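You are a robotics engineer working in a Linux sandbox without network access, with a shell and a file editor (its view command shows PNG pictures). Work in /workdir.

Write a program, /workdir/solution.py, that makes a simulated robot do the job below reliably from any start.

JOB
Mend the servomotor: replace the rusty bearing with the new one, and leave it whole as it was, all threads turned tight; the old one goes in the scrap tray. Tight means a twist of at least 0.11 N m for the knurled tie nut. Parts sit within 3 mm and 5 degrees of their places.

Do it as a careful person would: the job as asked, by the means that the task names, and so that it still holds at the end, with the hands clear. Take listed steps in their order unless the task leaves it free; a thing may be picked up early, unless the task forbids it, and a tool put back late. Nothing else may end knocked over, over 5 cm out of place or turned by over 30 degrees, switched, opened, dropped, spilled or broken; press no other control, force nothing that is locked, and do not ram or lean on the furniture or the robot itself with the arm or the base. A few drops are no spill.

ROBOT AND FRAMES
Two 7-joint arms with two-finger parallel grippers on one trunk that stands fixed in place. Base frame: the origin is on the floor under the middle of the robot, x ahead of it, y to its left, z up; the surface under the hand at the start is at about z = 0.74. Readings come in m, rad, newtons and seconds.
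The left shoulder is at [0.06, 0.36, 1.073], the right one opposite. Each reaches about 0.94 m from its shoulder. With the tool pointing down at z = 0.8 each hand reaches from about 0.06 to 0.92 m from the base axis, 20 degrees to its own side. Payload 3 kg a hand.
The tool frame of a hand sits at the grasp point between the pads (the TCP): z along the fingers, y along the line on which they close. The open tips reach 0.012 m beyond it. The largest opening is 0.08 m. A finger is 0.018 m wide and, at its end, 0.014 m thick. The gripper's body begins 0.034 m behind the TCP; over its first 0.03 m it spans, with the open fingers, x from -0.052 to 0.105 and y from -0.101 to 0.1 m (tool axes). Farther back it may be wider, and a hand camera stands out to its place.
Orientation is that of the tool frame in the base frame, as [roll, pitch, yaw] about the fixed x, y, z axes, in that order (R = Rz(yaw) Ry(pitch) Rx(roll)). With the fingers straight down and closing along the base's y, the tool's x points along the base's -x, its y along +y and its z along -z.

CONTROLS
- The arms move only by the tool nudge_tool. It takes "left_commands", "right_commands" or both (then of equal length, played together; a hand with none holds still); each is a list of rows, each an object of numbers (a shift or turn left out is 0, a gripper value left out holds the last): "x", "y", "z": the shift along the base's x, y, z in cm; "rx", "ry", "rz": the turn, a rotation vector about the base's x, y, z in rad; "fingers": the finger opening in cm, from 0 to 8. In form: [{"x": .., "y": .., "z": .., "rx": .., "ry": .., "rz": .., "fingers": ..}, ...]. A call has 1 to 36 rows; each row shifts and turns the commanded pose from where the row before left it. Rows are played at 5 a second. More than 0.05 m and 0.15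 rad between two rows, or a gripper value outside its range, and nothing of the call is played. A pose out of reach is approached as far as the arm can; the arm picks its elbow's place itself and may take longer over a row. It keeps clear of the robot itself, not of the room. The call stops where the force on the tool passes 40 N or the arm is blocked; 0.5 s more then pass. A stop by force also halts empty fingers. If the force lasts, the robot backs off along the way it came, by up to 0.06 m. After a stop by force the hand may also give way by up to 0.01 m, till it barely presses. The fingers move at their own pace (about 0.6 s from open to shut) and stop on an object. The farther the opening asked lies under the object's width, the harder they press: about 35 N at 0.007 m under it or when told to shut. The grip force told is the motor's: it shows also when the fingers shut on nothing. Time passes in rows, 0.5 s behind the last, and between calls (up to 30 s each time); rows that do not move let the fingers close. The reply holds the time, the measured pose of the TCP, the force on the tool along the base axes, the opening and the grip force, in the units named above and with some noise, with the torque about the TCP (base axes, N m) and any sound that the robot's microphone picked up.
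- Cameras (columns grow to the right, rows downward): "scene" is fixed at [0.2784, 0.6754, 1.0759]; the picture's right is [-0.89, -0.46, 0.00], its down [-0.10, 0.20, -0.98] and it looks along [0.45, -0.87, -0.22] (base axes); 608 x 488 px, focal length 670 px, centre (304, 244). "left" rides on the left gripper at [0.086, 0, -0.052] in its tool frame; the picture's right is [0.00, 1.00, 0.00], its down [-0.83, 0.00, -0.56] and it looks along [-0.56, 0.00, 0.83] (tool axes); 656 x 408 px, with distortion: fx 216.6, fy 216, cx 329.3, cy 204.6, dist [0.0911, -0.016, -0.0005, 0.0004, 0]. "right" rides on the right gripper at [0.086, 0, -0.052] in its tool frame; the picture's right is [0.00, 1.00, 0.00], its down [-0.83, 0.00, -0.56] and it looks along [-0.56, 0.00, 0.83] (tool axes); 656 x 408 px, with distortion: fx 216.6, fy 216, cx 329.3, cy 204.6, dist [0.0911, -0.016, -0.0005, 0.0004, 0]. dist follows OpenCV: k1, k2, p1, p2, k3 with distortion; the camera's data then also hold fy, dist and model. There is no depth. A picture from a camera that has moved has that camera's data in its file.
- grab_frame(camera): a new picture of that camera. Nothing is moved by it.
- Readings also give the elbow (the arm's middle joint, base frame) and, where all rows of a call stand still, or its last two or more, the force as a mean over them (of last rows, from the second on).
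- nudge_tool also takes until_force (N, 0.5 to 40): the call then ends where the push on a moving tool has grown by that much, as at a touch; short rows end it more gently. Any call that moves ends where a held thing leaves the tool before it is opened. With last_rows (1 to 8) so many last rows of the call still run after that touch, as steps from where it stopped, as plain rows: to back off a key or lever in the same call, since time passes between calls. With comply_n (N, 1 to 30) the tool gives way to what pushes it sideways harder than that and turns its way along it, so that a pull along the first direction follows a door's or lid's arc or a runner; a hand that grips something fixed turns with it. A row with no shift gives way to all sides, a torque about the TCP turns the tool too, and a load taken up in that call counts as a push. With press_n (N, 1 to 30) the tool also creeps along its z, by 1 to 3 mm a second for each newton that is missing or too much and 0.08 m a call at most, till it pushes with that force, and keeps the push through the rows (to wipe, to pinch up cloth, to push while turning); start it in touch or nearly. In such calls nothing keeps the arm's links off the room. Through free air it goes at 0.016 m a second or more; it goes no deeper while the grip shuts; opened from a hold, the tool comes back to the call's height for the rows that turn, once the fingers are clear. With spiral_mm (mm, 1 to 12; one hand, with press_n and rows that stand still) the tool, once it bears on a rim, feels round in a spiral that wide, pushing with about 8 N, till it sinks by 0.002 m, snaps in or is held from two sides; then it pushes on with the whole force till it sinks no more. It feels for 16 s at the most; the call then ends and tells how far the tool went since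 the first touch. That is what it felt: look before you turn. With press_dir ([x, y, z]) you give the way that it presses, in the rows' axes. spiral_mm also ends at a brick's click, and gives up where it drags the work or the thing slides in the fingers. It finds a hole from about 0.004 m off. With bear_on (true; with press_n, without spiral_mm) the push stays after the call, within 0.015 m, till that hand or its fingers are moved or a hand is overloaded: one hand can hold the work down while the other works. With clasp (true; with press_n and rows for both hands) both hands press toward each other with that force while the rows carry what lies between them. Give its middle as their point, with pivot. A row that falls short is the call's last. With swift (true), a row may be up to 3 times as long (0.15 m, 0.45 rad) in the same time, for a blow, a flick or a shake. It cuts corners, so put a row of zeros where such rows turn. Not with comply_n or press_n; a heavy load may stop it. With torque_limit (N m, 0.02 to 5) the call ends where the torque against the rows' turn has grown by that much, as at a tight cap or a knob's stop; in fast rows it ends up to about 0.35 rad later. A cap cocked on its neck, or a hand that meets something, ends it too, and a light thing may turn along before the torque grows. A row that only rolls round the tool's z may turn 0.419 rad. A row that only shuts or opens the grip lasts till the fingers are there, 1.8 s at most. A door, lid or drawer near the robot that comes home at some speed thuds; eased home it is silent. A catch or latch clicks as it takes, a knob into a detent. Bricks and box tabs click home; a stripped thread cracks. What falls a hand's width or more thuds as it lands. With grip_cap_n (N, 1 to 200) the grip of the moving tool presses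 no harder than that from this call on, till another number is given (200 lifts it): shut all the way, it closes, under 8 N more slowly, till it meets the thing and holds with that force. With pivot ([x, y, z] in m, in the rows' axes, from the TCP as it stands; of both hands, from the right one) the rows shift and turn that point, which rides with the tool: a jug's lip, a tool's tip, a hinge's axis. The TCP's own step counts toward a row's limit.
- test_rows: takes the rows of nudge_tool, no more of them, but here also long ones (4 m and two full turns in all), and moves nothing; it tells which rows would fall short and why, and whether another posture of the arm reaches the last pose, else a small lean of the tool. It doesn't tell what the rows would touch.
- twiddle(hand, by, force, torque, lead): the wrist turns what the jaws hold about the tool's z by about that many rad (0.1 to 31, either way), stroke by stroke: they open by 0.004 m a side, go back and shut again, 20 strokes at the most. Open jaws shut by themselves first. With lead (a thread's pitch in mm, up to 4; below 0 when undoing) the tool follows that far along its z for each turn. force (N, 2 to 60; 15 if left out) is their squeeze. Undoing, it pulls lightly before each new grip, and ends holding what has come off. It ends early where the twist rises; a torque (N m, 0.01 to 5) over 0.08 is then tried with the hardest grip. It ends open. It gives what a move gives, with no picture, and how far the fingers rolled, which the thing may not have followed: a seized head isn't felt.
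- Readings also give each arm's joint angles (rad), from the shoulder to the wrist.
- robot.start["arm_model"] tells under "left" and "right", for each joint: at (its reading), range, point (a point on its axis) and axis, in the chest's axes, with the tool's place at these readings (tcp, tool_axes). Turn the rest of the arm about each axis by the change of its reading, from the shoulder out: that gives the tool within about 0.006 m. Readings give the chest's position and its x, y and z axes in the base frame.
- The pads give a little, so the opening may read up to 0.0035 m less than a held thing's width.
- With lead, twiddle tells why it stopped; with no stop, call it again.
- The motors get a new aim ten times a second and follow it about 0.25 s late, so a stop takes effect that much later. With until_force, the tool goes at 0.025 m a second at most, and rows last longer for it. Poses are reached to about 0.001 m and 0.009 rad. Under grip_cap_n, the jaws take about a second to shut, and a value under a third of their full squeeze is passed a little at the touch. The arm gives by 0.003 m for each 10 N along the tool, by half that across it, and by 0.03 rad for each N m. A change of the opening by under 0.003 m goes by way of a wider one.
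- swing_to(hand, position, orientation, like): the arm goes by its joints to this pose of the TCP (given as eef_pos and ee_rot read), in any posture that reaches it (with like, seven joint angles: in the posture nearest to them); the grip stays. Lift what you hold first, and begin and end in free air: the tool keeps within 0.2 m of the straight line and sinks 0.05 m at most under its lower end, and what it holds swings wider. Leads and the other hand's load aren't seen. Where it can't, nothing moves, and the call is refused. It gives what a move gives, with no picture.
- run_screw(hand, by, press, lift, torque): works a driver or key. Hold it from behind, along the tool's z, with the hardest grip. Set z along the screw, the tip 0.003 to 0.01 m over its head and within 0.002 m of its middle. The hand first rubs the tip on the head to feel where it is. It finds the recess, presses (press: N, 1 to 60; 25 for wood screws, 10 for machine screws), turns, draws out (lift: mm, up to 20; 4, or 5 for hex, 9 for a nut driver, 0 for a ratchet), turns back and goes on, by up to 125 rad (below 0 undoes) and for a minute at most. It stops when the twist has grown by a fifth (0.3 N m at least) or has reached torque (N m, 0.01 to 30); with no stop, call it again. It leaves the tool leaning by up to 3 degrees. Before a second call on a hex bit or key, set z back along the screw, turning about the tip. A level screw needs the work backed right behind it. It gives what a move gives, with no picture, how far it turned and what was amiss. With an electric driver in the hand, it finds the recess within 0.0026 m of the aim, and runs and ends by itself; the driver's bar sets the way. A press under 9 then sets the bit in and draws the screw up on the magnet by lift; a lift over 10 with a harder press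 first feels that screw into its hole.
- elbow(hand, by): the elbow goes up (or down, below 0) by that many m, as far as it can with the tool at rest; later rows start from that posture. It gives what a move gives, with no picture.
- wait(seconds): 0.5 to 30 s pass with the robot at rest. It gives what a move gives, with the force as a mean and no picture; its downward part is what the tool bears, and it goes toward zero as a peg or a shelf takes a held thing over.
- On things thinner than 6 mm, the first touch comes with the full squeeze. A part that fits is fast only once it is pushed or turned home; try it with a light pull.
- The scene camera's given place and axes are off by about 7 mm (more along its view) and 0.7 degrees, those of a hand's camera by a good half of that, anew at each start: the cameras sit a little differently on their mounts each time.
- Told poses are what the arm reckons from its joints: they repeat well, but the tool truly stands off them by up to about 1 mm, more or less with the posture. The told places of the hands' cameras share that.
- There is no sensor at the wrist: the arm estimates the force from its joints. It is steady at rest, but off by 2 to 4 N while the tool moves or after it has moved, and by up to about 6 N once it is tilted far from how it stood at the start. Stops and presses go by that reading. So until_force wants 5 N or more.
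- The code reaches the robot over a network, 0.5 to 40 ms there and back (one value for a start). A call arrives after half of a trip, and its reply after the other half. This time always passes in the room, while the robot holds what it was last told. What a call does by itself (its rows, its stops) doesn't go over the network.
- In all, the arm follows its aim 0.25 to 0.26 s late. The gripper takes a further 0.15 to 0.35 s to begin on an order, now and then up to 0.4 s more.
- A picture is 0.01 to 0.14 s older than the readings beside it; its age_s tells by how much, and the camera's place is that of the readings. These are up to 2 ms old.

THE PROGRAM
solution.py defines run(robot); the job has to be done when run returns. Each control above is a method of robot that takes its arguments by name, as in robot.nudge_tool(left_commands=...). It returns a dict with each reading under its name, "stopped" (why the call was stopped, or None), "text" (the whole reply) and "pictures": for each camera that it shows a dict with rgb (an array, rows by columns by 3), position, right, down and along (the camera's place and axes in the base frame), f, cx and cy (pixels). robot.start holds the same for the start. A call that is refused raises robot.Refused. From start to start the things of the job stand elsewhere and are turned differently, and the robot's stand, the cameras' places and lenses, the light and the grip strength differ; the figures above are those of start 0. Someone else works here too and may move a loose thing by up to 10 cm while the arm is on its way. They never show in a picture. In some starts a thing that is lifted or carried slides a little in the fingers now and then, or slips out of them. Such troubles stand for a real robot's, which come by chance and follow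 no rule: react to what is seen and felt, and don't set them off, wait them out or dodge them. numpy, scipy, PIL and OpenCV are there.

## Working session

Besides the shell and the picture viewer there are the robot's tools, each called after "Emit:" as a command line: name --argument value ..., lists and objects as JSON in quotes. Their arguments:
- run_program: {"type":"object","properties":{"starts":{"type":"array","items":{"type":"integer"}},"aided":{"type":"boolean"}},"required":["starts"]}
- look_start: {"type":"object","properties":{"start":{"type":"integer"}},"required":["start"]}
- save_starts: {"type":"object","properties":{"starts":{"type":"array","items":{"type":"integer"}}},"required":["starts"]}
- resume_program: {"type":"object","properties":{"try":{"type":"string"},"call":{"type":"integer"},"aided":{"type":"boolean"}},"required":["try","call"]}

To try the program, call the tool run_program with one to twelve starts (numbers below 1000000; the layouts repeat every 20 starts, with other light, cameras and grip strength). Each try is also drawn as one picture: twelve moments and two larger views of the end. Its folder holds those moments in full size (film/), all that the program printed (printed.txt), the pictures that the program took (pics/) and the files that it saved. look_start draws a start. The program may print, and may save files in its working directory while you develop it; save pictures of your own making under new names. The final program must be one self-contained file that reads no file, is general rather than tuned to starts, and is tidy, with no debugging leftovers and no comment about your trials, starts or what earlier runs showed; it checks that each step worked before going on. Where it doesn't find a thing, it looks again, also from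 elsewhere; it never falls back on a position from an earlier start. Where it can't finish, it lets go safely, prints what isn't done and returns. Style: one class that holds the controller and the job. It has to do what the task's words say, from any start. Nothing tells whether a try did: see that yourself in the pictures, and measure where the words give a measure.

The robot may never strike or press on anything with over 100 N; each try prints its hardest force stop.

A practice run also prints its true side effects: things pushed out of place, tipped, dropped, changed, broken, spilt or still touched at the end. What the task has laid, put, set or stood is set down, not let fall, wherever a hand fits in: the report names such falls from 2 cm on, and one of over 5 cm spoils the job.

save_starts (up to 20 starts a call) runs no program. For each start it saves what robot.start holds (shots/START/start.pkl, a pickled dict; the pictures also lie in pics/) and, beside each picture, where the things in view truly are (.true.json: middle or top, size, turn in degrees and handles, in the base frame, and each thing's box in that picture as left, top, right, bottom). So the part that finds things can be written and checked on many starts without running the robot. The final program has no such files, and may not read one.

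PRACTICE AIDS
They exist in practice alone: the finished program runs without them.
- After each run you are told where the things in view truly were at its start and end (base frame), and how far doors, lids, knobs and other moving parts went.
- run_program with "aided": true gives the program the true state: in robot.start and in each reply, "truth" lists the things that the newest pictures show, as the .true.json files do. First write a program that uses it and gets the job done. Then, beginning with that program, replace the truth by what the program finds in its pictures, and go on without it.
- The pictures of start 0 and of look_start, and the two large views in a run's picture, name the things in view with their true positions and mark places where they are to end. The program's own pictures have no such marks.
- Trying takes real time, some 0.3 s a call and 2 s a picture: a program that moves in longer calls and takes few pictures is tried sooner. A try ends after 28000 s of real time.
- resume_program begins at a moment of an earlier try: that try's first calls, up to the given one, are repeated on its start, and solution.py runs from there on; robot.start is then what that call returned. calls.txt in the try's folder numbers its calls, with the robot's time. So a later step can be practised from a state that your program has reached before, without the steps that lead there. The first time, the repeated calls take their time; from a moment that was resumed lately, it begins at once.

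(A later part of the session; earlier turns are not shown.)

Emit:
run_program --starts '[0,1,2,4,5,6,7,8]' --aided true

```text
start 0: the program ran to its end; ended at 29 s after 24 calls; force stops 0; side effects: none; picture: runs/014_start0/film.png
truly, at the start (base frame, m): motor service stand middle [0.671, -0.03, 0.785], turned -88.0 degrees; new bearing middle [0.61, 0.169, 0.758], turned -89.0 degrees; motor front cap middle [0.671, -0.03, 0.813], turned -88.0 degrees; knurled tie nut middle [0.693, -0.006, 0.831], turned -88.0 degrees; knurled tie nut middle [0.648, -0.055, 0.831], turned -88.0 degrees; belt pulley middle [0.671, -0.03, 0.837], turned -88.0 degrees; scrap tray top [0.666, -0.265, 0.744], turned -76.0 degrees; motor parts board middle [0.669, 0.24, 0.75], turned -89.0 degrees; scrap tray middle [0.666, -0.265, 0.752], turned -76.0 degrees; blue shop towel middle [0.619, 0.482, 0.756], its own corners [[0.639, 0.469, 0.741], [0.676, 0.534, 0.756], [0.671, 0.525, 0.763], [0.545, 0.396, 0.741]], 27% lying open
truly, at the end (base frame, m): motor service stand middle [0.671, -0.03, 0.785], turned -88.0 degrees; motor rotor middle [0.671, -0.03, 0.801], turned -88.0 degrees; new bearing middle [0.61, 0.169, 0.758], turned -89.0 degrees; motor front cap middle [0.671, -0.03, 0.813], turned -88.0 degrees; knurled tie nut middle [0.693, -0.006, 0.831], turned -88.0 degrees; knurled tie nut middle [0.648, -0.055, 0.831], turned -88.0 degrees; belt pulley middle [0.671, -0.03, 0.837], turned -88.0 degrees; servomotor leaflet middle [0.92, -0.002, 0.873], turned -95.0 degrees; scrap tray middle [0.666, -0.265, 0.752], turned -76.0 degrees; blue shop towel middle [0.619, 0.482, 0.756], its own corners [[0.639, 0.469, 0.741], [0.676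, 0.534, 0.756], [0.671, 0.525, 0.763], [0.545, 0.396, 0.741]], 27% lying open; motor parts board middle [0.669, 0.24, 0.75], turned -89.0 degrees
961. ] e=[0.2 0.1 1. ] yaw=-28.6 tilt=[-0.1   0.29] F=[0.2, 0.1, 0.9] M=[-0.02, 0.08, 0.04] w=0.08 g=0.0 stop=None []
     T a0 motor service stand [0.671, -0.03, 0.785] [0.14, 0.11, 0.09] -88.0 0 [0.74, 0.83]
nudge_tool{} t=6.9 p=[671.2 -30.  890.6] e=[0.4 0.2 0.6] yaw=-133.0 tilt=[0.09 0.23] F=[0.1, -0.5, 2.3] M=[0.24, 0.02, 0.28] w=0.08 g=0.0 stop=None []
nudge_tool{} t=8.2 p=[671.2 -29.9 880.9] e=[0.4 0.3 0.9] yaw=-133.1 tilt=[15.32 16.22] F=[-1.5, 2.3, 1.8] M=[-0.13, -0.18, -0.09] w=0.08 g=0.2 stop=None []
nudge_tool{} t=9.4 p=[671.3 -30.5 871. ] e=[ 0.5 -0.3  1. ] yaw=-133.0 tilt=[-0.07  0.06] F=[1.0, 0.8, 1.0] M=[-0.18, 0.07, 0.15] w=0.08 g=0.1 stop=None []
nudge_tool{} t=11.2 p=[671.  -30.  870.3] e=[0.2 0.2 0.3] yaw=137.1 tilt=[ 0.06 -0.1 ] F=[0.2, 0.8, 1.1] M=[0.0, -0.07, 0.03] w=0.05 g=0.1 stop=None []
nudge_tool{} t=13.3 p=[670.6 -30.  871.1] e=[-0.2  0.2  1.1] yaw=-42.3 tilt=[ 0.02 -0.14] F=[1.6, 1.2, 1.3] M=[-0.06, 0.16, 0.01] w=0.08 g=0.0 stop=None []
nudge_tool{} t=15.2 p=[671.  -29.7 870.3] e=[0.2 0.5 0.3] yaw=-132.9 tilt=[-0.14 -0.02] F=[-0.1, -0.3, 0.5] M=[0.12, -0.06, 0.01] w=0.035 g=0.0 stop=None []
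nudge_tool{} t=16.4 p=[671.2 -30.  843.3] e=[0.4 0.2 0.3] yaw=-132.9 tilt=[-0.14 -0.02] F=[0.5, 0.9, 2.0] M=[-0.07, -0.08, 0.21] w=0.035 g=0.0 stop=None []
nudge_tool{} t=17.6 p=[671.2 -30.  843.3] e=[0.4 0.2 0.3] yaw=-132.9 tilt=[-0.05 -0.11] F=[-0.1, 0.2, 2.9] M=[0.02, -0.15, 0.14] w=0.0187 g=35.1 stop=None []
nudge_tool{} t=18.8 p=[671.2 -30.  843.3] e=[0.4 0.2 0.3] yaw=-132.9 tilt=[-0.05 -0.11] F=[0.1, 0.1, 2.9] M=[0.06, -0.08, 0.16] w=0.0347 g=0.0 stop=None []
nudge_tool{} t=19.7 p=[671.4 -29.8 900.8] e=[0.6 0.4 0.8] yaw=-132.9 tilt=[-0.05 -0.11] F=[-0.3, -0.2, -0.3] M=[0.18, -0.02, -0.1] w=0.0347 g=0.0 stop=None []
nudge_tool{} t=23.6 p=[669.2 240.7 900.3] e=[0.2 0.7 0.3] yaw=0.1 tilt=[ 0.   -0.09] F=[1.2, 0.3, 0.6] M=[0.01, -0.05, 0.0] w=0.08 g=0.0 stop=None []
     T a7 new bearing [0.61, 0.169, 0.758] [0.022, 0.022, 0.007] -89.0 0 [0.755, 0.762]
     T a7 motor parts board [0.669, 0.24, 0.75] [0.22, 0.22, 0.021] -89.0 0 [0.74, 0.761]
nudge_tool{} t=28.9 p=[670.7 -29.9 890.3] e=[-0.1  0.3  0.3] yaw=47.1 tilt=[-0.01 -0.15] F=[-0.5, 1.3, 0.9] M=[-0.2, -0.08, -0.06] w=0.08 g=0.1 stop=None []
     T r0 motor service stand [0.671, -0.03, 0.785] [0.14, 0.11, 0.09] -88.0 0 [0.74, 0.83]
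     T r0 scrap tray [0.666, -0.265, 0.752] [0.11, 0.09, 0.024] -76.0 0 [0.74, 0.764]
[[0.342, 0.654, 0.182, 1.606, -0.143, 0.895, -0.244], [2.793, -3.84]]

start 1: the program ran to its end; ended at 25 s after 24 calls; force stops 0; side effects: none; picture: runs/014_start1/film.png
truly, at the start (base frame, m): motor service stand middle [0.57, -0.133, 0.785], turned -135.0 degrees; new bearing middle [0.53, 0.121, 0.758], turned -97.0 degrees; motor front cap middle [0.57, -0.133, 0.813], turned -135.0 degrees; knurled tie nut middle [0.603, -0.134, 0.831], turned -135.0 degrees; knurled tie nut middle [0.537, -0.133, 0.831], turned -135.0 degrees; belt pulley middle [0.57, -0.133, 0.837], turned -135.0 degrees; scrap tray top [0.63, -0.347, 0.744], turned -88.0 degrees; motor parts board middle [0.598, 0.183, 0.75], turned -97.0 degrees; scrap tray middle [0.63, -0.347, 0.752], turned -88.0 degrees; blue shop towel middle [0.568, 0.432, 0.756], its own corners [[0.589, 0.42, 0.741], [0.626, 0.485, 0.756], [0.621, 0.475, 0.763], [0.495, 0.346, 0.741]], 27% lying open
truly, at the end (base frame, m): motor service stand middle [0.57, -0.133, 0.785], turned -135.0 degrees; motor rotor middle [0.57, -0.133, 0.801], turned -135.0 degrees; new bearing middle [0.53, 0.121, 0.758], turned -97.0 degrees; motor front cap middle [0.57, -0.133, 0.813], turned -135.0 degrees; knurled tie nut middle [0.603, -0.134, 0.831], turned -135.0 degrees; knurled tie nut middle [0.537, -0.133, 0.831], turned -135.0 degrees; belt pulley middle [0.57, -0.133, 0.837], turned -135.0 degrees; scrap tray top [0.63, -0.347, 0.744], turned -88.0 degrees; scrap tray middle [0.63, -0.347, 0.752], turned -88.0 degrees; blue shop towel middle [0.568, 0.432, 0.756], its own corners [[0.589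, 0.42, 0.741], [0.626, 0.485, 0.756], [0.621, 0.475, 0.763], [0.495, 0.346, 0.741]], 27% lying open; servomotor leaflet middle [0.89, -0.102, 0.873], turned -94.0 degrees; motor parts board middle [0.598, 0.183, 0.75], turned -97.0 degrees
F=[-1.1, -0.3, 1.2] M=[0.03, -0.07, -0.14] w=0.0802 g=0.0 stop=None []
     T a0 motor service stand [0.57, -0.133, 0.785] [0.14, 0.11, 0.09] -135.0 0 [0.74, 0.83]
nudge_tool{} t=4.6 p=[ 570.5 -133.5  889.7] e=[ 0.5 -0.3 -0.3] yaw=0.0 tilt=[-0.23  0.09] F=[-1.9, 0.2, 1.1] M=[-0.01, -0.15, 0.04] w=0.0802 g=0.0 stop=None []
nudge_tool{} t=5.9 p=[ 569.9 -133.2  879.7] e=[-0.1  0.  -0.3] yaw=-0.2 tilt=[-22.37  -0.18] F=[-1.8, -0.1, -0.3] M=[0.05, -0.2, -0.08] w=0.0802 g=0.1 stop=None []
nudge_tool{} t=7.2 p=[ 569.2 -132.9  870.4] e=[-0.8  0.3  0.4] yaw=-0.0 tilt=[-0.06 -0.09] F=[-1.2, 0.5, 1.0] M=[-0.09, -0.02, -0.02] w=0.0802 g=0.0 stop=None []
nudge_tool{} t=8.9 p=[ 570.4 -133.2  870.2] e=[0.4 0.  0.2] yaw=-89.7 tilt=[0.32 0.  ] F=[-1.1, -0.2, 0.8] M=[0.01, -0.14, 0.07] w=0.0502 g=0.0 stop=None []
nudge_tool{} t=10.3 p=[ 570.4 -133.   870.2] e=[0.4 0.2 0.2] yaw=179.8 tilt=[0.23 0.09] F=[-0.1, 0.3, 0.8] M=[0.01, -0.05, 0.1] w=0.0802 g=0.1 stop=None []
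nudge_tool{} t=12.4 p=[ 570.9 -132.9  870.1] e=[0.9 0.3 0.1] yaw=0.5 tilt=[-0.17 -0.21] F=[0.3, 1.6, 0.4] M=[-0.08, -0.09, -0.1] w=0.0346 g=0.0 stop=None []
nudge_tool{} t=13.6 p=[ 570.3 -133.1  843.6] e=[0.3 0.1 0.6] yaw=-0.1 tilt=[-0.11 -0.21] F=[-0.9, -0.8, 1.7] M=[0.09, -0.35, 0.09] w=0.0346 g=0.2 stop=None []
nudge_tool{} t=14.7 p=[ 570.3 -133.2  843.3] e=[0.3 0.  0.3] yaw=-0.1 tilt=[-0.11 -0.21] F=[0.4, 0.0, 2.5] M=[-0.02, 0.06, 0.11] w=0.019 g=28.1 stop=None []
nudge_tool{} t=15.8 p=[ 570.2 -133.2  843.3] e=[0.2 0.  0.3] yaw=-0.1 tilt=[-0.11 -0.21] F=[0.3, 0.8, 1.7] M=[-0.02, 0.04, 0.1] w=0.035 g=0.0 stop=None []
nudge_tool{} t=16.7 p=[ 569.8 -132.7  900.5] e=[-0.2  0.5  0.5] yaw=-0.1 tilt=[-0.12 -0.32] F=[-1.5, 1.2, -0.1] M=[-0.02, -0.08, -0.05] w=0.035 g=0.0 stop=None []
nudge_tool{} t=19.6 p=[598.9 181.4 900.3] e=[ 0.9 -1.6  0.3] yaw=-0.1 tilt=[-0.   -0.21] F=[-0.4, 1.1, 0.5] M=[-0.11, -0.11, 0.03] w=0.0802 g=0.0 stop=None []
     T a7 new bearing [0.53, 0.121, 0.758] [0.022, 0.022, 0.007] -97.0 0 [0.755, 0.762]
     T a7 motor parts board [0.598, 0.183, 0.75] [0.22, 0.22, 0.021] -97.0 0 [0.74, 0.761]
nudge_tool{} t=24.8 p=[ 570.1 -132.7  889.1] e=[ 0.1  0.5 -0.9] yaw=0.0 tilt=[-0.17 -0.21] F=[-2.1, -0.1, 0.0] M=[0.01, -0.28, 0.02] w=0.0802 g=0.2 stop=None []
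     T r0 motor service stand [0.57, -0.133, 0.785] [0.14, 0.11, 0.09] -135.0 0 [0.74, 0.83]
     T r0 scrap tray [0.63, -0.347, 0.752] [0.11, 0.09, 0.024] -88.0 0 [0.74, 0.764]
[[0.22, 0.305, 0.199, 2.187, -0.099, 0.663, 0.489], [1.745, -4.712]]

start 2: the program ran to its end; ended at 24 s after 24 calls; force stops 0; side effects: none; picture: runs/014_start2/film.png
truly, at the start (base frame, m): motor service stand middle [0.636, -0.041, 0.785], turned -136.0 degrees; new bearing middle [0.527, 0.201, 0.758], turned -91.0 degrees; motor front cap middle [0.636, -0.041, 0.813], turned -136.0 degrees; knurled tie nut middle [0.669, -0.041, 0.831], turned -136.0 degrees; knurled tie nut middle [0.602, -0.04, 0.831], turned -136.0 degrees; belt pulley middle [0.636, -0.041, 0.837], turned -136.0 degrees; scrap tray top [0.628, -0.241, 0.744], turned -127.0 degrees; scrap tray middle [0.628, -0.241, 0.752], turned -127.0 degrees; motor parts board middle [0.587, 0.271, 0.75], turned -91.0 degrees
truly, at the end (base frame, m): motor service stand middle [0.636, -0.041, 0.785], turned -136.0 degrees; motor rotor middle [0.636, -0.041, 0.801], turned -136.0 degrees; new bearing middle [0.527, 0.201, 0.758], turned -91.0 degrees; motor front cap middle [0.636, -0.041, 0.813], turned -136.0 degrees; knurled tie nut middle [0.669, -0.041, 0.831], turned -136.0 degrees; knurled tie nut middle [0.602, -0.04, 0.831], turned -136.0 degrees; belt pulley middle [0.636, -0.041, 0.837], turned -136.0 degrees; scrap tray top [0.628, -0.241, 0.744], turned -127.0 degrees; scrap tray middle [0.628, -0.241, 0.752], turned -127.0 degrees; servomotor leaflet middle [0.891, 0.014, 0.873], turned -85.0 degrees; blue shop towel middle [0.568, 0.532, 0.756], its own corners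 [[0.589, 0.52, 0.741], [0.626, 0.585, 0.756], [0.621, 0.575, 0.763], [0.495, 0.446, 0.741]], 27% lying open; motor parts board middle [0.587, 0.271, 0.75], turned -91.0 degrees
9] e=[-0.4 -1.2 -0.1] yaw=-28.7 tilt=[-0.    0.24] F=[0.2, 2.9, -0.4] M=[-0.29, 0.1, 0.09] w=0.08 g=0.1 stop=None []
     T a0 motor service stand [0.636, -0.041, 0.785] [0.14, 0.11, 0.09] -136.0 0 [0.74, 0.83]
nudge_tool{} t=4.9 p=[635.9 -40.4 890.5] e=[0.1 0.4 0.5] yaw=-0.8 tilt=[0.17 0.09] F=[1.3, 2.8, -1.0] M=[-0.19, -0.02, 0.17] w=0.08 g=0.0 stop=None []
nudge_tool{} t=6.0 p=[635.8 -40.5 881.5] e=[0.  0.3 1.5] yaw=-1.0 tilt=[-22.2    0.48] F=[2.0, 1.1, 0.8] M=[-0.01, 0.12, 0.14] w=0.08 g=0.0 stop=None []
nudge_tool{} t=7.1 p=[636.5 -40.5 870.4] e=[0.7 0.3 0.4] yaw=-1.0 tilt=[-0.17 -0.09] F=[1.4, 2.3, -0.9] M=[-0.14, -0.03, 0.08] w=0.08 g=0.0 stop=None []
nudge_tool{} t=8.8 p=[635.7 -40.7 870. ] e=[-0.1  0.1  0. ] yaw=-91.1 tilt=[ 0.26 -0.  ] F=[-0.2, 1.3, -1.4] M=[0.11, -0.07, 0.11] w=0.0501 g=0.0 stop=None []
nudge_tool{} t=10.2 p=[635.7 -41.  870.9] e=[-0.1 -0.2  0.9] yaw=178.6 tilt=[0.23 0.02] F=[1.2, 0.0, 0.2] M=[0.2, 0.08, 0.13] w=0.08 g=0.0 stop=None []
nudge_tool{} t=12.3 p=[635.7 -41.4 870.2] e=[-0.1 -0.6  0.2] yaw=-0.6 tilt=[-0.11 -0.02] F=[0.6, 2.9, -0.2] M=[-0.29, -0.13, 0.03] w=0.035 g=0.0 stop=None []
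nudge_tool{} t=13.4 p=[635.  -41.  843.3] e=[-0.8 -0.2  0.3] yaw=-1.2 tilt=[0.   0.09] F=[1.2, 2.0, -0.8] M=[-0.13, -0.09, 0.21] w=0.035 g=0.1 stop=None []
nudge_tool{} t=14.5 p=[635.  -41.  843.4] e=[-0.8 -0.2  0.4] yaw=-1.2 tilt=[0.   0.09] F=[2.0, 3.2, -1.4] M=[-0.19, 0.02, 0.2] w=0.0186 g=43.6 stop=None []
nudge_tool{} t=15.7 p=[635.  -41.  843.4] e=[-0.8 -0.2  0.4] yaw=-1.2 tilt=[0.   0.09] F=[2.6, 2.4, -1.2] M=[-0.11, 0.09, 0.21] w=0.0346 g=0.1 stop=None []
nudge_tool{} t=16.6 p=[635.2 -40.5 900.3] e=[-0.6  0.3  0.3] yaw=-1.2 tilt=[-0.11  0.09] F=[2.1, 2.2, 2.4] M=[-0.14, 0.15, -0.03] w=0.0346 g=0.1 stop=None []
nudge_tool{} t=18.7 p=[586.9 270.8 900.3] e=[-0.1 -0.2  0.3] yaw=-0.3 tilt=[-0.   -0.02] F=[0.4, 1.2, 0.7] M=[0.0, -0.07, 0.07] w=0.08 g=0.1 stop=None []
     T a7 new bearing [0.527, 0.201, 0.758] [0.022, 0.022, 0.007] -91.0 0 [0.755, 0.762]
     T a7 motor parts board [0.587, 0.271, 0.75] [0.22, 0.22, 0.021] -91.0 0 [0.74, 0.761]
nudge_tool{} t=23.9 p=[635.8 -42.1 890.6] e=[ 0.  -1.3  0.6] yaw=-1.2 tilt=[0.12 0.2 ] F=[0.8, -0.7, 0.8] M=[0.13, 0.17, 0.06] w=0.08 g=0.1 stop=None []
     T r0 motor service stand [0.636, -0.041, 0.785] [0.14, 0.11, 0.09] -136.0 0 [0.74, 0.83]
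     T r0 scrap tray [0.628, -0.241, 0.752] [0.11, 0.09, 0.024] -127.0 0 [0.74, 0.764]
[[0.337, 0.55, 0.187, 1.785, -0.131, 0.815, 0.607], [2.094, -4.712]]

start 4: the program ran to its end; ended at 24 s after 24 calls; force stops 0; side effects: none; picture: runs/014_start4/film.png
truly, at the start (base frame, m): motor service stand middle [0.608, -0.118, 0.785], turned -133.0 degrees; new bearing middle [0.646, 0.073, 0.758], turned -86.0 degrees; motor front cap middle [0.608, -0.118, 0.813], turned -133.0 degrees; knurled tie nut middle [0.642, -0.117, 0.831], turned -133.0 degrees; knurled tie nut middle [0.575, -0.119, 0.831], turned -133.0 degrees; belt pulley middle [0.608, -0.118, 0.837], turned -133.0 degrees; scrap tray top [0.685, -0.308, 0.744], turned -75.0 degrees; scrap tray middle [0.685, -0.308, 0.752], turned -75.0 degrees; motor parts board middle [0.701, 0.147, 0.75], turned -86.0 degrees; blue shop towel middle [0.669, 0.432, 0.756], its own corners [[0.689, 0.419, 0.741], [0.726, 0.484, 0.756], [0.721, 0.475, 0.763], [0.595, 0.346, 0.741]], 27% lying open
truly, at the end (base frame, m): motor service stand middle [0.608, -0.118, 0.785], turned -133.0 degrees; motor rotor middle [0.608, -0.118, 0.801], turned -133.0 degrees; new bearing middle [0.646, 0.073, 0.758], turned -86.0 degrees; motor front cap middle [0.608, -0.118, 0.813], turned -133.0 degrees; knurled tie nut middle [0.642, -0.117, 0.831], turned -133.0 degrees; knurled tie nut middle [0.575, -0.119, 0.831], turned -133.0 degrees; belt pulley middle [0.608, -0.118, 0.837], turned -133.0 degrees; scrap tray top [0.685, -0.308, 0.744], turned -75.0 degrees; scrap tray middle [0.685, -0.308, 0.752], turned -75.0 degrees; motor parts board middle [0.701, 0.147, 0.75], turned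 -86.0 degrees; blue shop towel middle [0.669, 0.432, 0.756], its own corners [[0.689, 0.419, 0.741], [0.726, 0.484, 0.756], [0.721, 0.475, 0.763], [0.595, 0.346, 0.741]], 27% lying open; servomotor leaflet middle [0.954, -0.056, 0.873], turned -96.0 degrees
[0.15 0.28] F=[-1.3, 0.1, -0.5] M=[-0.09, -0.16, 0.13] w=0.08 g=0.0 stop=None []
     T a0 motor service stand [0.608, -0.118, 0.785] [0.14, 0.11, 0.09] -133.0 0 [0.74, 0.83]
nudge_tool{} t=4.6 p=[ 608.2 -118.1  889.9] e=[ 0.  -0.1 -0.1] yaw=2.3 tilt=[-0.12  0.09] F=[-1.2, 0.9, -0.2] M=[-0.04, 0.07, 0.0] w=0.08 g=0.1 stop=None []
nudge_tool{} t=5.8 p=[ 608.  -117.7  879.6] e=[-0.2  0.3 -0.4] yaw=2.2 tilt=[-22.3   -0.66] F=[-1.6, 1.5, 0.4] M=[-0.14, 0.06, 0.21] w=0.08 g=0.1 stop=None []
nudge_tool{} t=7.0 p=[ 608.7 -118.1  870.1] e=[ 0.5 -0.1  0.1] yaw=2.0 tilt=[0.11 0.21] F=[-1.2, 0.6, -0.8] M=[-0.1, 0.15, 0.19] w=0.08 g=0.0 stop=None []
nudge_tool{} t=8.8 p=[ 608.  -118.1  869.9] e=[-0.2 -0.1 -0.1] yaw=-87.9 tilt=[-0.1   0.11] F=[0.1, 2.0, -0.1] M=[-0.2, 0.0, 0.03] w=0.0499 g=0.1 stop=None []
nudge_tool{} t=10.1 p=[ 607.9 -118.   869.7] e=[-0.3  0.  -0.3] yaw=-178.4 tilt=[ 0.12 -0.09] F=[-0.6, 0.8, 0.9] M=[0.06, 0.05, 0.17] w=0.08 g=0.0 stop=None []
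nudge_tool{} t=12.2 p=[ 609.  -117.8  870.1] e=[0.8 0.2 0.1] yaw=2.7 tilt=[ 0.01 -0.21] F=[-2.1, 2.0, -1.3] M=[0.0, -0.16, -0.02] w=0.035 g=0.0 stop=None []
nudge_tool{} t=13.3 p=[ 608.3 -118.4  843.2] e=[ 0.1 -0.4  0.2] yaw=2.0 tilt=[ 0.   -0.09] F=[-2.3, 1.5, 1.1] M=[-0.09, 0.01, 0.19] w=0.035 g=0.2 stop=None []
nudge_tool{} t=14.5 p=[ 608.4 -118.3  843.1] e=[ 0.2 -0.3  0.1] yaw=2.1 tilt=[ 0.   -0.09] F=[-0.2, 1.2, 0.0] M=[-0.02, 0.19, 0.22] w=0.0189 g=26.7 stop=None []
nudge_tool{} t=15.4 p=[ 608.4 -118.3  843.1] e=[ 0.2 -0.3  0.1] yaw=2.1 tilt=[ 0.   -0.09] F=[-0.3, 1.5, -0.1] M=[-0.1, 0.21, 0.21] w=0.0349 g=0.0 stop=None []
nudge_tool{} t=16.3 p=[ 608.  -118.3  899.8] e=[-0.2 -0.3 -0.2] yaw=2.1 tilt=[ 0.   -0.09] F=[-0.1, 0.8, 0.1] M=[-0.03, 0.13, 0.14] w=0.0349 g=0.0 stop=None []
nudge_tool{} t=18.2 p=[701.5 147.4 900.7] e=[0.5 0.4 0.7] yaw=-0.2 tilt=[-0.12 -0.21] F=[0.4, -0.2, 1.9] M=[0.1, 0.12, 0.16] w=0.08 g=0.0 stop=None []
     T a7 new bearing [0.646, 0.073, 0.758] [0.022, 0.022, 0.007] -86.0 0 [0.755, 0.762]
     T a7 motor parts board [0.701, 0.147, 0.75] [0.22, 0.22, 0.021] -86.0 0 [0.74, 0.761]
nudge_tool{} t=23.9 p=[ 609.  -118.8  889.5] e=[ 0.8 -0.8 -0.5] yaw=1.8 tilt=[ 0.   -0.02] F=[-0.2, -0.6, -1.4] M=[0.0, 0.1, 0.01] w=0.08 g=0.1 stop=None []
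     T r0 motor service stand [0.608, -0.118, 0.785] [0.14, 0.11, 0.09] -133.0 0 [0.74, 0.83]
     T r0 scrap tray [0.685, -0.308, 0.752] [0.11, 0.09, 0.024] -75.0 0 [0.74, 0.764]
[[0.236, 0.401, 0.183, 2.032, -0.108, 0.717, 0.456], [1.745, -4.712]]

start 5: the program ran to its end; ended at 29 s after 24 calls; force stops 0; side effects: none; picture: runs/014_start5/film.png
truly, at the start (base frame, m): motor service stand middle [0.658, -0.057, 0.785], turned -79.0 degrees; new bearing middle [0.577, 0.175, 0.758], turned -89.0 degrees; motor front cap middle [0.658, -0.057, 0.813], turned -79.0 degrees; knurled tie nut middle [0.676, -0.029, 0.831], turned -79.0 degrees; knurled tie nut middle [0.639, -0.084, 0.831], turned -79.0 degrees; belt pulley middle [0.658, -0.057, 0.837], turned -79.0 degrees; scrap tray top [0.658, -0.231, 0.744], turned -72.0 degrees; motor parts board middle [0.636, 0.246, 0.75], turned -89.0 degrees; scrap tray middle [0.658, -0.231, 0.752], turned -72.0 degrees; blue shop towel middle [0.618, 0.532, 0.756], its own corners [[0.639, 0.52, 0.741], [0.676, 0.585, 0.756], [0.671, 0.575, 0.763], [0.545, 0.446, 0.741]], 27% lying open
truly, at the end (base frame, m): motor service stand middle [0.658, -0.057, 0.785], turned -79.0 degrees; motor rotor middle [0.658, -0.056, 0.801], turned -79.0 degrees; new bearing middle [0.577, 0.175, 0.758], turned -89.0 degrees; motor front cap middle [0.658, -0.057, 0.813], turned -79.0 degrees; knurled tie nut middle [0.676, -0.029, 0.831], turned -79.0 degrees; knurled tie nut middle [0.639, -0.084, 0.831], turned -79.0 degrees; belt pulley middle [0.658, -0.056, 0.837], turned -79.0 degrees; scrap tray top [0.658, -0.231, 0.744], turned -72.0 degrees; scrap tray middle [0.658, -0.231,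 0.752], turned -72.0 degrees; servomotor leaflet middle [0.935, 0.014, 0.873], turned -85.0 degrees; blue shop towel middle [0.618, 0.532, 0.756], its own corners [[0.639, 0.52, 0.741], [0.676, 0.585, 0.756], [0.671, 0.575, 0.763], [0.545, 0.446, 0.741]], 27% lying open; motor parts board middle [0.636, 0.246, 0.75], turned -89.0 degrees
0.29] F=[1.7, 0.0, 0.4] M=[-0.11, 0.11, -0.15] w=0.0799 g=0.1 stop=None []
     T a0 motor service stand [0.658, -0.057, 0.785] [0.14, 0.11, 0.09] -79.0 0 [0.74, 0.83]
nudge_tool{} t=7.0 p=[657.2 -56.8 889.9] e=[-0.6  0.  -0.1] yaw=-124.6 tilt=[-0.12  0.08] F=[0.4, 0.1, 2.0] M=[-0.02, -0.05, 0.06] w=0.0799 g=0.0 stop=None []
nudge_tool{} t=8.3 p=[658.  -57.3 880.3] e=[ 0.2 -0.5  0.3] yaw=-124.0 tilt=[12.38 18.44] F=[0.4, -0.8, 0.6] M=[0.06, -0.1, 0.05] w=0.0799 g=0.0 stop=None []
nudge_tool{} t=9.7 p=[657.3 -57.4 870. ] e=[-0.5 -0.6  0. ] yaw=-124.2 tilt=[ 0.08 -0.05] F=[0.3, 0.6, 0.0] M=[-0.04, -0.03, -0.17] w=0.0799 g=0.0 stop=None []
nudge_tool{} t=11.4 p=[657.4 -57.1 870.3] e=[-0.4 -0.3  0.3] yaw=145.9 tilt=[0.05 0.08] F=[0.2, 0.0, 0.7] M=[-0.09, -0.2, 0.06] w=0.05 g=0.0 stop=None []
nudge_tool{} t=13.6 p=[657.8 -56.9 870.4] e=[ 0.  -0.1  0.4] yaw=-33.6 tilt=[-0.14  0.2 ] F=[0.4, -1.6, 0.6] M=[0.17, -0.12, -0.05] w=0.0799 g=0.1 stop=None []
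nudge_tool{} t=15.4 p=[657.4 -57.  870.9] e=[-0.4 -0.2  0.9] yaw=-124.1 tilt=[ 0.07 -0.26] F=[2.7, 1.8, 1.4] M=[-0.05, 0.36, -0.06] w=0.0352 g=0.0 stop=None []
nudge_tool{} t=16.6 p=[657.7 -57.  843.8] e=[-0.1 -0.2  0.8] yaw=-124.0 tilt=[ 0.07 -0.26] F=[1.2, 1.7, 0.8] M=[-0.21, 0.0, -0.03] w=0.0352 g=0.1 stop=None []
nudge_tool{} t=17.8 p=[657.7 -57.1 843.7] e=[-0.1 -0.3  0.7] yaw=-124.0 tilt=[ 0.17 -0.32] F=[1.1, 1.6, 1.4] M=[-0.29, -0.02, -0.06] w=0.0189 g=34.0 stop=None []
nudge_tool{} t=18.9 p=[657.7 -57.1 843.7] e=[-0.1 -0.3  0.7] yaw=-124.0 tilt=[0.27 0.23] F=[1.2, 0.4, 0.7] M=[-0.17, 0.05, -0.07] w=0.0348 g=0.1 stop=None []
nudge_tool{} t=19.9 p=[657.2 -56.9 900.2] e=[-0.6 -0.1  0.2] yaw=-124.1 tilt=[0.27 0.23] F=[1.5, 0.1, 1.0] M=[-0.08, 0.19, -0.05] w=0.0348 g=0.2 stop=None []
nudge_tool{} t=23.7 p=[635.8 245.2 901. ] e=[-0.2 -0.8  1. ] yaw=0.2 tilt=[-0.23 -0.21] F=[-0.6, 0.0, 0.2] M=[-0.01, -0.13, -0.05] w=0.0799 g=0.1 stop=None []
     T a7 new bearing [0.577, 0.175, 0.758] [0.022, 0.022, 0.007] -89.0 0 [0.755, 0.762]
     T a7 motor parts board [0.636, 0.246, 0.75] [0.22, 0.22, 0.021] -89.0 0 [0.74, 0.761]
nudge_tool{} t=29.2 p=[657.9 -58.7 890.9] e=[ 0.1 -1.9  0.9] yaw=55.7 tilt=[ 0.11 -0.21] F=[0.4, 1.0, -0.5] M=[0.03, 0.08, -0.18] w=0.0799 g=0.1 stop=None []
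     T r0 motor service stand [0.658, -0.057, 0.785] [0.14, 0.11, 0.09] -79.0 0 [0.74, 0.83]
     T r0 scrap tray [0.658, -0.231, 0.752] [0.11, 0.09, 0.024] -72.0 0 [0.74, 0.764]
[[0.3, 0.583, 0.19, 1.728, -0.143, 0.845, -0.417], [2.967, -3.665]]

start 6: the program ran to its end; ended at 27 s after 24 calls; force stops 0; side effects: none; picture: runs/014_start6/film.png
truly, at the start (base frame, m): motor service stand middle [0.607, 0.103, 0.785], turned -49.0 degrees; new bearing middle [0.611, 0.306, 0.758], turned -71.0 degrees; motor front cap middle [0.607, 0.103, 0.813], turned -49.0 degrees; knurled tie nut middle [0.61, 0.136, 0.831], turned -49.0 degrees; knurled tie nut middle [0.605, 0.07, 0.831], turned -49.0 degrees; belt pulley middle [0.607, 0.103, 0.837], turned -49.0 degrees; scrap tray top [0.651, -0.15, 0.744], turned -87.0 degrees; scrap tray middle [0.651, -0.15, 0.752], turned -87.0 degrees; motor parts board middle [0.646, 0.391, 0.75], turned -71.0 degrees
truly, at the end (base frame, m): motor service stand middle [0.607, 0.103, 0.785], turned -49.0 degrees; motor rotor middle [0.607, 0.103, 0.801], turned -49.0 degrees; new bearing middle [0.611, 0.306, 0.758], turned -71.0 degrees; motor front cap middle [0.607, 0.103, 0.813], turned -49.0 degrees; knurled tie nut middle [0.61, 0.136, 0.831], turned -49.0 degrees; knurled tie nut middle [0.605, 0.07, 0.831], turned -49.0 degrees; belt pulley middle [0.607, 0.103, 0.837], turned -49.0 degrees; scrap tray middle [0.651, -0.15, 0.752], turned -87.0 degrees; servomotor leaflet middle [0.935, 0.092, 0.873], turned -93.0 degrees; motor parts board middle [0.646, 0.391, 0.75], turned -71.0 degrees; blue shop towel middle [0.618, 0.632, 0.756], its own corners [[0.639, 0.62, 0.741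], [0.676, 0.685, 0.756], [0.671, 0.675, 0.763], [0.545, 0.546, 0.741]], 27% lying open
lt=[-0.11  0.16] F=[-0.9, -1.7, 0.3] M=[0.2, -0.07, -0.01] w=0.0802 g=0.0 stop=None []
     T a0 motor service stand [0.607, 0.103, 0.785] [0.14, 0.11, 0.09] -49.0 0 [0.74, 0.83]
nudge_tool{} t=6.0 p=[607.6 102.7 889.5] e=[ 0.4 -0.3 -0.5] yaw=-94.1 tilt=[-0.19  0.19] F=[0.8, -1.8, 0.7] M=[0.11, 0.13, 0.0] w=0.0802 g=0.0 stop=None []
nudge_tool{} t=7.1 p=[607.2 103.6 880.1] e=[0.  0.6 0.1] yaw=-93.7 tilt=[ 1.24 22.28] F=[-1.0, -1.3, 1.2] M=[0.1, -0.1, -0.25] w=0.0802 g=0.1 stop=None []
nudge_tool{} t=8.2 p=[607.1 102.7 870. ] e=[-0.1 -0.3  0. ] yaw=-93.9 tilt=[ 0.03 -0.  ] F=[-0.7, -0.9, -0.3] M=[0.21, -0.09, 0.0] w=0.0802 g=0.1 stop=None []
nudge_tool{} t=9.9 p=[606.9 102.9 870. ] e=[-0.3 -0.1  0. ] yaw=176.1 tilt=[0.13 0.2 ] F=[0.9, -1.0, -1.9] M=[0.09, 0.03, -0.06] w=0.0502 g=0.1 stop=None []
nudge_tool{} t=12.2 p=[607.1 103.1 870.1] e=[-0.1  0.1  0.1] yaw=-4.0 tilt=[-0.02 -0.32] F=[-0.5, -2.0, -0.3] M=[0.33, 0.02, -0.01] w=0.0802 g=0.2 stop=None []
nudge_tool{} t=13.6 p=[607.  102.6 869.9] e=[-0.2 -0.4 -0.1] yaw=-94.7 tilt=[0.1  0.16] F=[-1.1, -0.4, -0.3] M=[0.2, -0.17, 0.06] w=0.0346 g=0.0 stop=None []
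nudge_tool{} t=14.7 p=[606.7 102.3 842.5] e=[-0.5 -0.7 -0.5] yaw=-94.2 tilt=[0.11 0.22] F=[-0.1, 0.6, -2.1] M=[0.0, 0.08, -0.16] w=0.0346 g=0.1 stop=None []
nudge_tool{} t=15.8 p=[607.6 102.8 842.5] e=[ 0.4 -0.2 -0.5] yaw=-94.2 tilt=[0.11 0.22] F=[-0.3, 0.5, -2.1] M=[-0.01, 0.06, -0.12] w=0.019 g=31.8 stop=None []
nudge_tool{} t=16.9 p=[607.6 102.8 842.6] e=[ 0.4 -0.2 -0.4] yaw=-94.2 tilt=[0.11 0.22] F=[-0.1, 0.4, -2.2] M=[-0.01, 0.12, -0.12] w=0.035 g=0.2 stop=None []
nudge_tool{} t=17.8 p=[607.3 102.8 899.9] e=[ 0.1 -0.2 -0.1] yaw=-94.2 tilt=[0.1  0.11] F=[-0.4, -0.8, -0.9] M=[-0.01, 0.02, 0.03] w=0.035 g=0.1 stop=None []
nudge_tool{} t=20.7 p=[645.3 390.9 900. ] e=[-0.7 -0.1  0. ] yaw=0.0 tilt=[ 0.   -0.21] F=[-1.4, -1.3, -0.3] M=[0.09, -0.22, -0.02] w=0.0802 g=0.0 stop=None []
     T a7 new bearing [0.611, 0.306, 0.758] [0.022, 0.022, 0.007] -71.0 0 [0.755, 0.762]
     T a7 motor parts board [0.646, 0.391, 0.75] [0.22, 0.22, 0.021] -71.0 0 [0.74, 0.761]
nudge_tool{} t=26.5 p=[607.4 101.9 890.8] e=[ 0.2 -1.1  0.8] yaw=86.1 tilt=[-0.02  0.17] F=[1.3, 0.5, 2.0] M=[-0.15, 0.16, -0.12] w=0.0802 g=0.0 stop=None []
     T r0 motor service stand [0.607, 0.103, 0.785] [0.14, 0.11, 0.09] -49.0 0 [0.74, 0.83]
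     T r0 scrap tray [0.651, -0.15, 0.752] [0.11, 0.09, 0.024] -87.0 0 [0.74, 0.764]
[[0.56, 0.723, 0.176, 1.487, -0.14, 0.942, -0.726], [3.142, -3.142]]

start 7: the program ran to its end; ended at 26 s after 24 calls; force stops 0; side effects: none; picture: runs/014_start7/film.png
truly, at the start (base frame, m): motor service stand middle [0.574, -0.028, 0.785], turned -21.0 degrees; new bearing middle [0.606, 0.175, 0.758], turned -71.0 degrees; motor front cap middle [0.574, -0.028, 0.813], turned -21.0 degrees; knurled tie nut middle [0.561, 0.003, 0.831], turned -21.0 degrees; knurled tie nut middle [0.588, -0.058, 0.831], turned -21.0 degrees; belt pulley middle [0.574, -0.028, 0.837], turned -21.0 degrees; scrap tray top [0.643, -0.244, 0.744], turned -59.0 degrees; motor parts board middle [0.639, 0.261, 0.75], turned -71.0 degrees; scrap tray middle [0.643, -0.244, 0.752], turned -59.0 degrees; blue shop towel middle [0.619, 0.532, 0.756], its own corners [[0.639, 0.519, 0.741], [0.676, 0.584, 0.756], [0.671, 0.575, 0.763], [0.545, 0.446, 0.741]], 27% lying open; servomotor leaflet middle [0.933, 0.041, 0.873], turned -88.0 degrees
truly, at the end (base frame, m): motor service stand middle [0.574, -0.028, 0.785], turned -21.0 degrees; motor rotor middle [0.574, -0.028, 0.801], turned -21.0 degrees; new bearing middle [0.606, 0.175, 0.758], turned -71.0 degrees; motor front cap middle [0.574, -0.028, 0.813], turned -21.0 degrees; knurled tie nut middle [0.561, 0.003, 0.831], turned -21.0 degrees; knurled tie nut middle [0.588, -0.058, 0.831], turned -21.0 degrees; belt pulley middle [0.574, -0.028, 0.837], turned -21.0 degrees; scrap tray top [0.643, -0.244, 0.744], turned -59.0 degrees; scrap tray middle [0.643, -0.244, 0.752], turned -59.0 degrees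; blue shop towel middle [0.619, 0.532, 0.756], its own corners [[0.639, 0.519, 0.741], [0.676, 0.584, 0.756], [0.671, 0.575, 0.763], [0.545, 0.446, 0.741]], 27% lying open; motor parts board middle [0.639, 0.261, 0.75], turned -71.0 degrees; servomotor leaflet middle [0.933, 0.041, 0.873], turned -88.0 degrees
aw=-28.6 tilt=[0.13 0.23] F=[-0.5, 0.5, -1.0] M=[-0.02, 0.11, 0.08] w=0.08 g=0.0 stop=None []
     T a0 motor service stand [0.574, -0.028, 0.785] [0.14, 0.11, 0.09] -21.0 0 [0.74, 0.83]
nudge_tool{} t=5.2 p=[574.  -28.  889.6] e=[-0.2 -0.2 -0.4] yaw=-66.0 tilt=[-0.11  0.02] F=[-1.1, -2.2, -0.3] M=[0.17, -0.17, 0.11] w=0.08 g=0.1 stop=None []
nudge_tool{} t=6.3 p=[574.3 -27.6 881.2] e=[0.1 0.2 1.2] yaw=-65.8 tilt=[-9.14 20.12] F=[-0.5, -2.9, -0.1] M=[0.24, -0.05, 0.05] w=0.08 g=0.1 stop=None []
nudge_tool{} t=7.6 p=[573.4 -28.2 869.7] e=[-0.8 -0.4 -0.3] yaw=-66.0 tilt=[-0.13  0.07] F=[1.3, -1.3, 1.0] M=[0.03, 0.22, -0.05] w=0.08 g=0.1 stop=None []
nudge_tool{} t=9.4 p=[573.8 -28.  870.1] e=[-0.4 -0.2  0.1] yaw=-156.0 tilt=[-0.24  0.12] F=[-0.1, 0.1, -0.2] M=[-0.08, 0.09, -0.01] w=0.05 g=0.0 stop=None []
nudge_tool{} t=11.5 p=[574.1 -28.4 870.3] e=[-0.1 -0.6  0.3] yaw=24.2 tilt=[ 0.03 -0.21] F=[1.3, -1.2, -0.5] M=[0.2, 0.13, -0.08] w=0.08 g=0.0 stop=None []
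nudge_tool{} t=13.4 p=[574.5 -28.2 870.3] e=[ 0.3 -0.4  0.3] yaw=-65.8 tilt=[0.12 0.24] F=[0.1, -1.4, -1.0] M=[0.07, 0.05, -0.04] w=0.0347 g=0.0 stop=None []
nudge_tool{} t=14.6 p=[574.3 -28.6 843. ] e=[ 0.1 -0.8  0. ] yaw=-65.8 tilt=[0.16 0.14] F=[0.0, -2.8, 1.9] M=[0.24, 0.07, 0.01] w=0.0347 g=0.0 stop=None []
nudge_tool{} t=15.7 p=[574.3 -28.1 843.2] e=[ 0.1 -0.3  0.2] yaw=-65.8 tilt=[0.16 0.14] F=[0.0, -3.2, 1.5] M=[0.32, 0.02, -0.03] w=0.0187 g=43.3 stop=None []
nudge_tool{} t=16.9 p=[574.3 -27.8 843.2] e=[0.1 0.  0.2] yaw=-65.8 tilt=[ 0.09 -0.28] F=[-0.3, -2.4, 1.2] M=[0.21, 0.08, -0.03] w=0.0347 g=0.0 stop=None []
nudge_tool{} t=17.9 p=[573.8 -28.  900.3] e=[-0.4 -0.2  0.3] yaw=-65.8 tilt=[ 0.09 -0.28] F=[-1.4, -1.7, 0.0] M=[0.14, -0.17, 0.05] w=0.0347 g=0.1 stop=None []
nudge_tool{} t=20.3 p=[639.2 261.8 900.4] e=[0.2 0.8 0.4] yaw=0.3 tilt=[-0.17  0.09] F=[0.1, -0.7, -0.8] M=[0.03, -0.06, 0.0] w=0.08 g=0.1 stop=None []
     T a7 new bearing [0.606, 0.175, 0.758] [0.022, 0.022, 0.007] -71.0 0 [0.755, 0.762]
     T a7 motor parts board [0.639, 0.261, 0.75] [0.22, 0.22, 0.021] -71.0 0 [0.74, 0.761]
nudge_tool{} t=25.8 p=[574.7 -28.1 888.7] e=[ 0.5 -0.3 -1.3] yaw=114.4 tilt=[-0.29 -0.  ] F=[0.9, -1.4, -0.4] M=[0.19, -0.09, 0.06] w=0.08 g=0.0 stop=None []
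     T r0 motor service stand [0.574, -0.028, 0.785] [0.14, 0.11, 0.09] -21.0 0 [0.74, 0.83]
     T r0 scrap tray [0.643, -0.244, 0.752] [0.11, 0.09, 0.024] -59.0 0 [0.74, 0.764]
[[0.394, 0.438, 0.185, 1.974, -0.112, 0.744, -1.349], [4.014, -2.793]]

start 8: the program ran to its end; ended at 25 s after 24 calls; force stops 0; side effects: none; picture: runs/014_start8/film.png
truly, at the start (base frame, m): motor service stand middle [0.672, -0.086, 0.785], turned -105.0 degrees; new bearing middle [0.606, 0.132, 0.758], turned -78.0 degrees; motor front cap middle [0.672, -0.086, 0.813], turned -105.0 degrees; knurled tie nut middle [0.701, -0.069, 0.831], turned -105.0 degrees; knurled tie nut middle [0.643, -0.103, 0.831], turned -105.0 degrees; belt pulley middle [0.672, -0.086, 0.837], turned -105.0 degrees; scrap tray top [0.667, -0.307, 0.744], turned -96.0 degrees; motor parts board middle [0.65, 0.213, 0.75], turned -78.0 degrees; blue shop towel middle [0.618, 0.482, 0.756], its own corners [[0.639, 0.47, 0.741], [0.676, 0.535, 0.756], [0.671, 0.525, 0.763], [0.545, 0.396, 0.741]], 27% lying open; scrap tray middle [0.667, -0.307, 0.752], turned -96.0 degrees; servomotor leaflet middle [0.926, -0.007, 0.873], turned -94.0 degrees; yellow duster middle [0.888, 0.493, 0.754], its own corners [[0.79, 0.425, 0.754], [0.796, 0.495, 0.745], [0.997, 0.529, 0.741], [0.9, 0.428, 0.742]], 34% lying open
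truly, at the end (base frame, m): motor service stand middle [0.672, -0.086, 0.785], turned -105.0 degrees; motor rotor middle [0.672, -0.086, 0.801], turned -105.0 degrees; new bearing middle [0.606, 0.132, 0.758], turned -78.0 degrees; motor front cap middle [0.672, -0.086, 0.813], turned -105.0 degrees; knurled tie nut middle [0.701, -0.069, 0.831], turned -105.0 degrees; knurled tie nut middle [0.643, -0.103, 0.831], turned -105.0 degrees; belt pulley middle [0.672, -0.086, 0.837], turned -105.0 degrees; scrap tray top [0.667, -0.307, 0.744], turned -96.0 degrees; scrap tray middle [0.667, -0.307, 0.752], turned -96.0 degrees; servomotor leaflet middle [0.926, -0.007, 0.873], turned -94.0 degrees; blue shop towel middle [0.618, 0.482, 0.756], its own corners [[0.639, 0.47, 0.741], [0.676, 0.535, 0.756], [0.671, 0.525, 0.763], [0.545, 0.396, 0.741]], 27% lying open; motor parts board middle [0.65, 0.213, 0.75], turned -78.0 degrees
5 0. ] yaw=-28.6 tilt=[-0.31  0.27] F=[-1.4, -0.7, -0.4] M=[0.14, -0.14, -0.11] w=0.08 g=0.0 stop=None []
     T a0 motor service stand [0.672, -0.086, 0.785] [0.14, 0.11, 0.09] -105.0 0 [0.74, 0.83]
nudge_tool{} t=5.6 p=[672.7 -85.6 890.2] e=[0.7 0.4 0.2] yaw=30.3 tilt=[-0.21 -0.1 ] F=[0.1, -0.6, -1.4] M=[0.09, -0.06, -0.04] w=0.08 g=0.0 stop=None []
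nudge_tool{} t=6.8 p=[671.5 -86.1 880.2] e=[-0.5 -0.1  0.2] yaw=29.8 tilt=[-19.27 -11.15] F=[0.0, -0.6, 0.5] M=[0.27, -0.03, -0.23] w=0.08 g=0.1 stop=None []
nudge_tool{} t=8.1 p=[672.5 -85.5 870.6] e=[0.5 0.5 0.6] yaw=30.1 tilt=[ 0.   -0.24] F=[-0.7, -1.2, -0.8] M=[0.22, 0.03, -0.07] w=0.08 g=0.1 stop=None []
nudge_tool{} t=9.8 p=[672.  -85.7 870.7] e=[0.  0.3 0.7] yaw=-60.1 tilt=[0.18 0.1 ] F=[-0.1, -0.7, -0.7] M=[0.19, -0.07, -0.13] w=0.0501 g=0.1 stop=None []
nudge_tool{} t=11.2 p=[672.1 -84.7 870.5] e=[0.1 1.3 0.5] yaw=-150.7 tilt=[ 0.04 -0.08] F=[-0.4, -0.5, -0.2] M=[0.01, -0.17, -0.14] w=0.08 g=0.0 stop=None []
nudge_tool{} t=13.5 p=[672.4 -85.4 870.2] e=[0.4 0.6 0.2] yaw=30.3 tilt=[-0.1   0.18] F=[-1.6, -0.5, 0.1] M=[0.11, -0.24, -0.07] w=0.0346 g=0.1 stop=None []
nudge_tool{} t=14.7 p=[672.  -85.6 843.4] e=[0.  0.4 0.4] yaw=30.1 tilt=[-0.05  0.21] F=[-1.0, 0.1, 0.7] M=[0.06, -0.2, 0.04] w=0.0346 g=0.0 stop=None []
nudge_tool{} t=15.8 p=[672.1 -85.7 843.6] e=[0.1 0.3 0.6] yaw=30.1 tilt=[-0.05  0.21] F=[-0.9, 0.2, 0.9] M=[0.03, -0.24, 0.0] w=0.019 g=23.2 stop=None []
nudge_tool{} t=16.8 p=[672.1 -85.7 843.6] e=[0.1 0.3 0.6] yaw=30.1 tilt=[-0.05  0.21] F=[-1.1, 0.6, 0.6] M=[-0.01, -0.23, -0.01] w=0.035 g=0.0 stop=None []
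nudge_tool{} t=17.7 p=[672.  -85.4 900.3] e=[0.  0.6 0.3] yaw=30.1 tilt=[-0.05  0.21] F=[-1.3, -0.2, 0.2] M=[0.01, -0.16, -0.09] w=0.035 g=0.2 stop=None []
nudge_tool{} t=19.6 p=[650.  212.8 900.6] e=[ 0.  -0.2  0.6] yaw=-0.1 tilt=[-0.11 -0.21] F=[0.6, -1.4, 0.5] M=[0.28, 0.0, -0.09] w=0.08 g=0.0 stop=None []
     T a7 new bearing [0.606, 0.132, 0.758] [0.022, 0.022, 0.007] -78.0 0 [0.755, 0.762]
     T a7 motor parts board [0.65, 0.213, 0.75] [0.22, 0.22, 0.021] -78.0 0 [0.74, 0.761]
nudge_tool{} t=25.3 p=[672.5 -87.6 891.6] e=[ 0.5 -1.6  1.6] yaw=30.0 tilt=[-0.14  0.02] F=[-0.7, 0.5, 0.2] M=[-0.04, -0.02, -0.06] w=0.08 g=0.1 stop=None []
     T r0 motor service stand [0.672, -0.086, 0.785] [0.14, 0.11, 0.09] -105.0 0 [0.74, 0.83]
     T r0 scrap tray [0.667, -0.307, 0.752] [0.11, 0.09, 0.024] -96.0 0 [0.74, 0.764]
[[0.278, 0.583, 0.159, 1.723, -0.113, 0.848, -0.037], [2.618, -4.014]]
```

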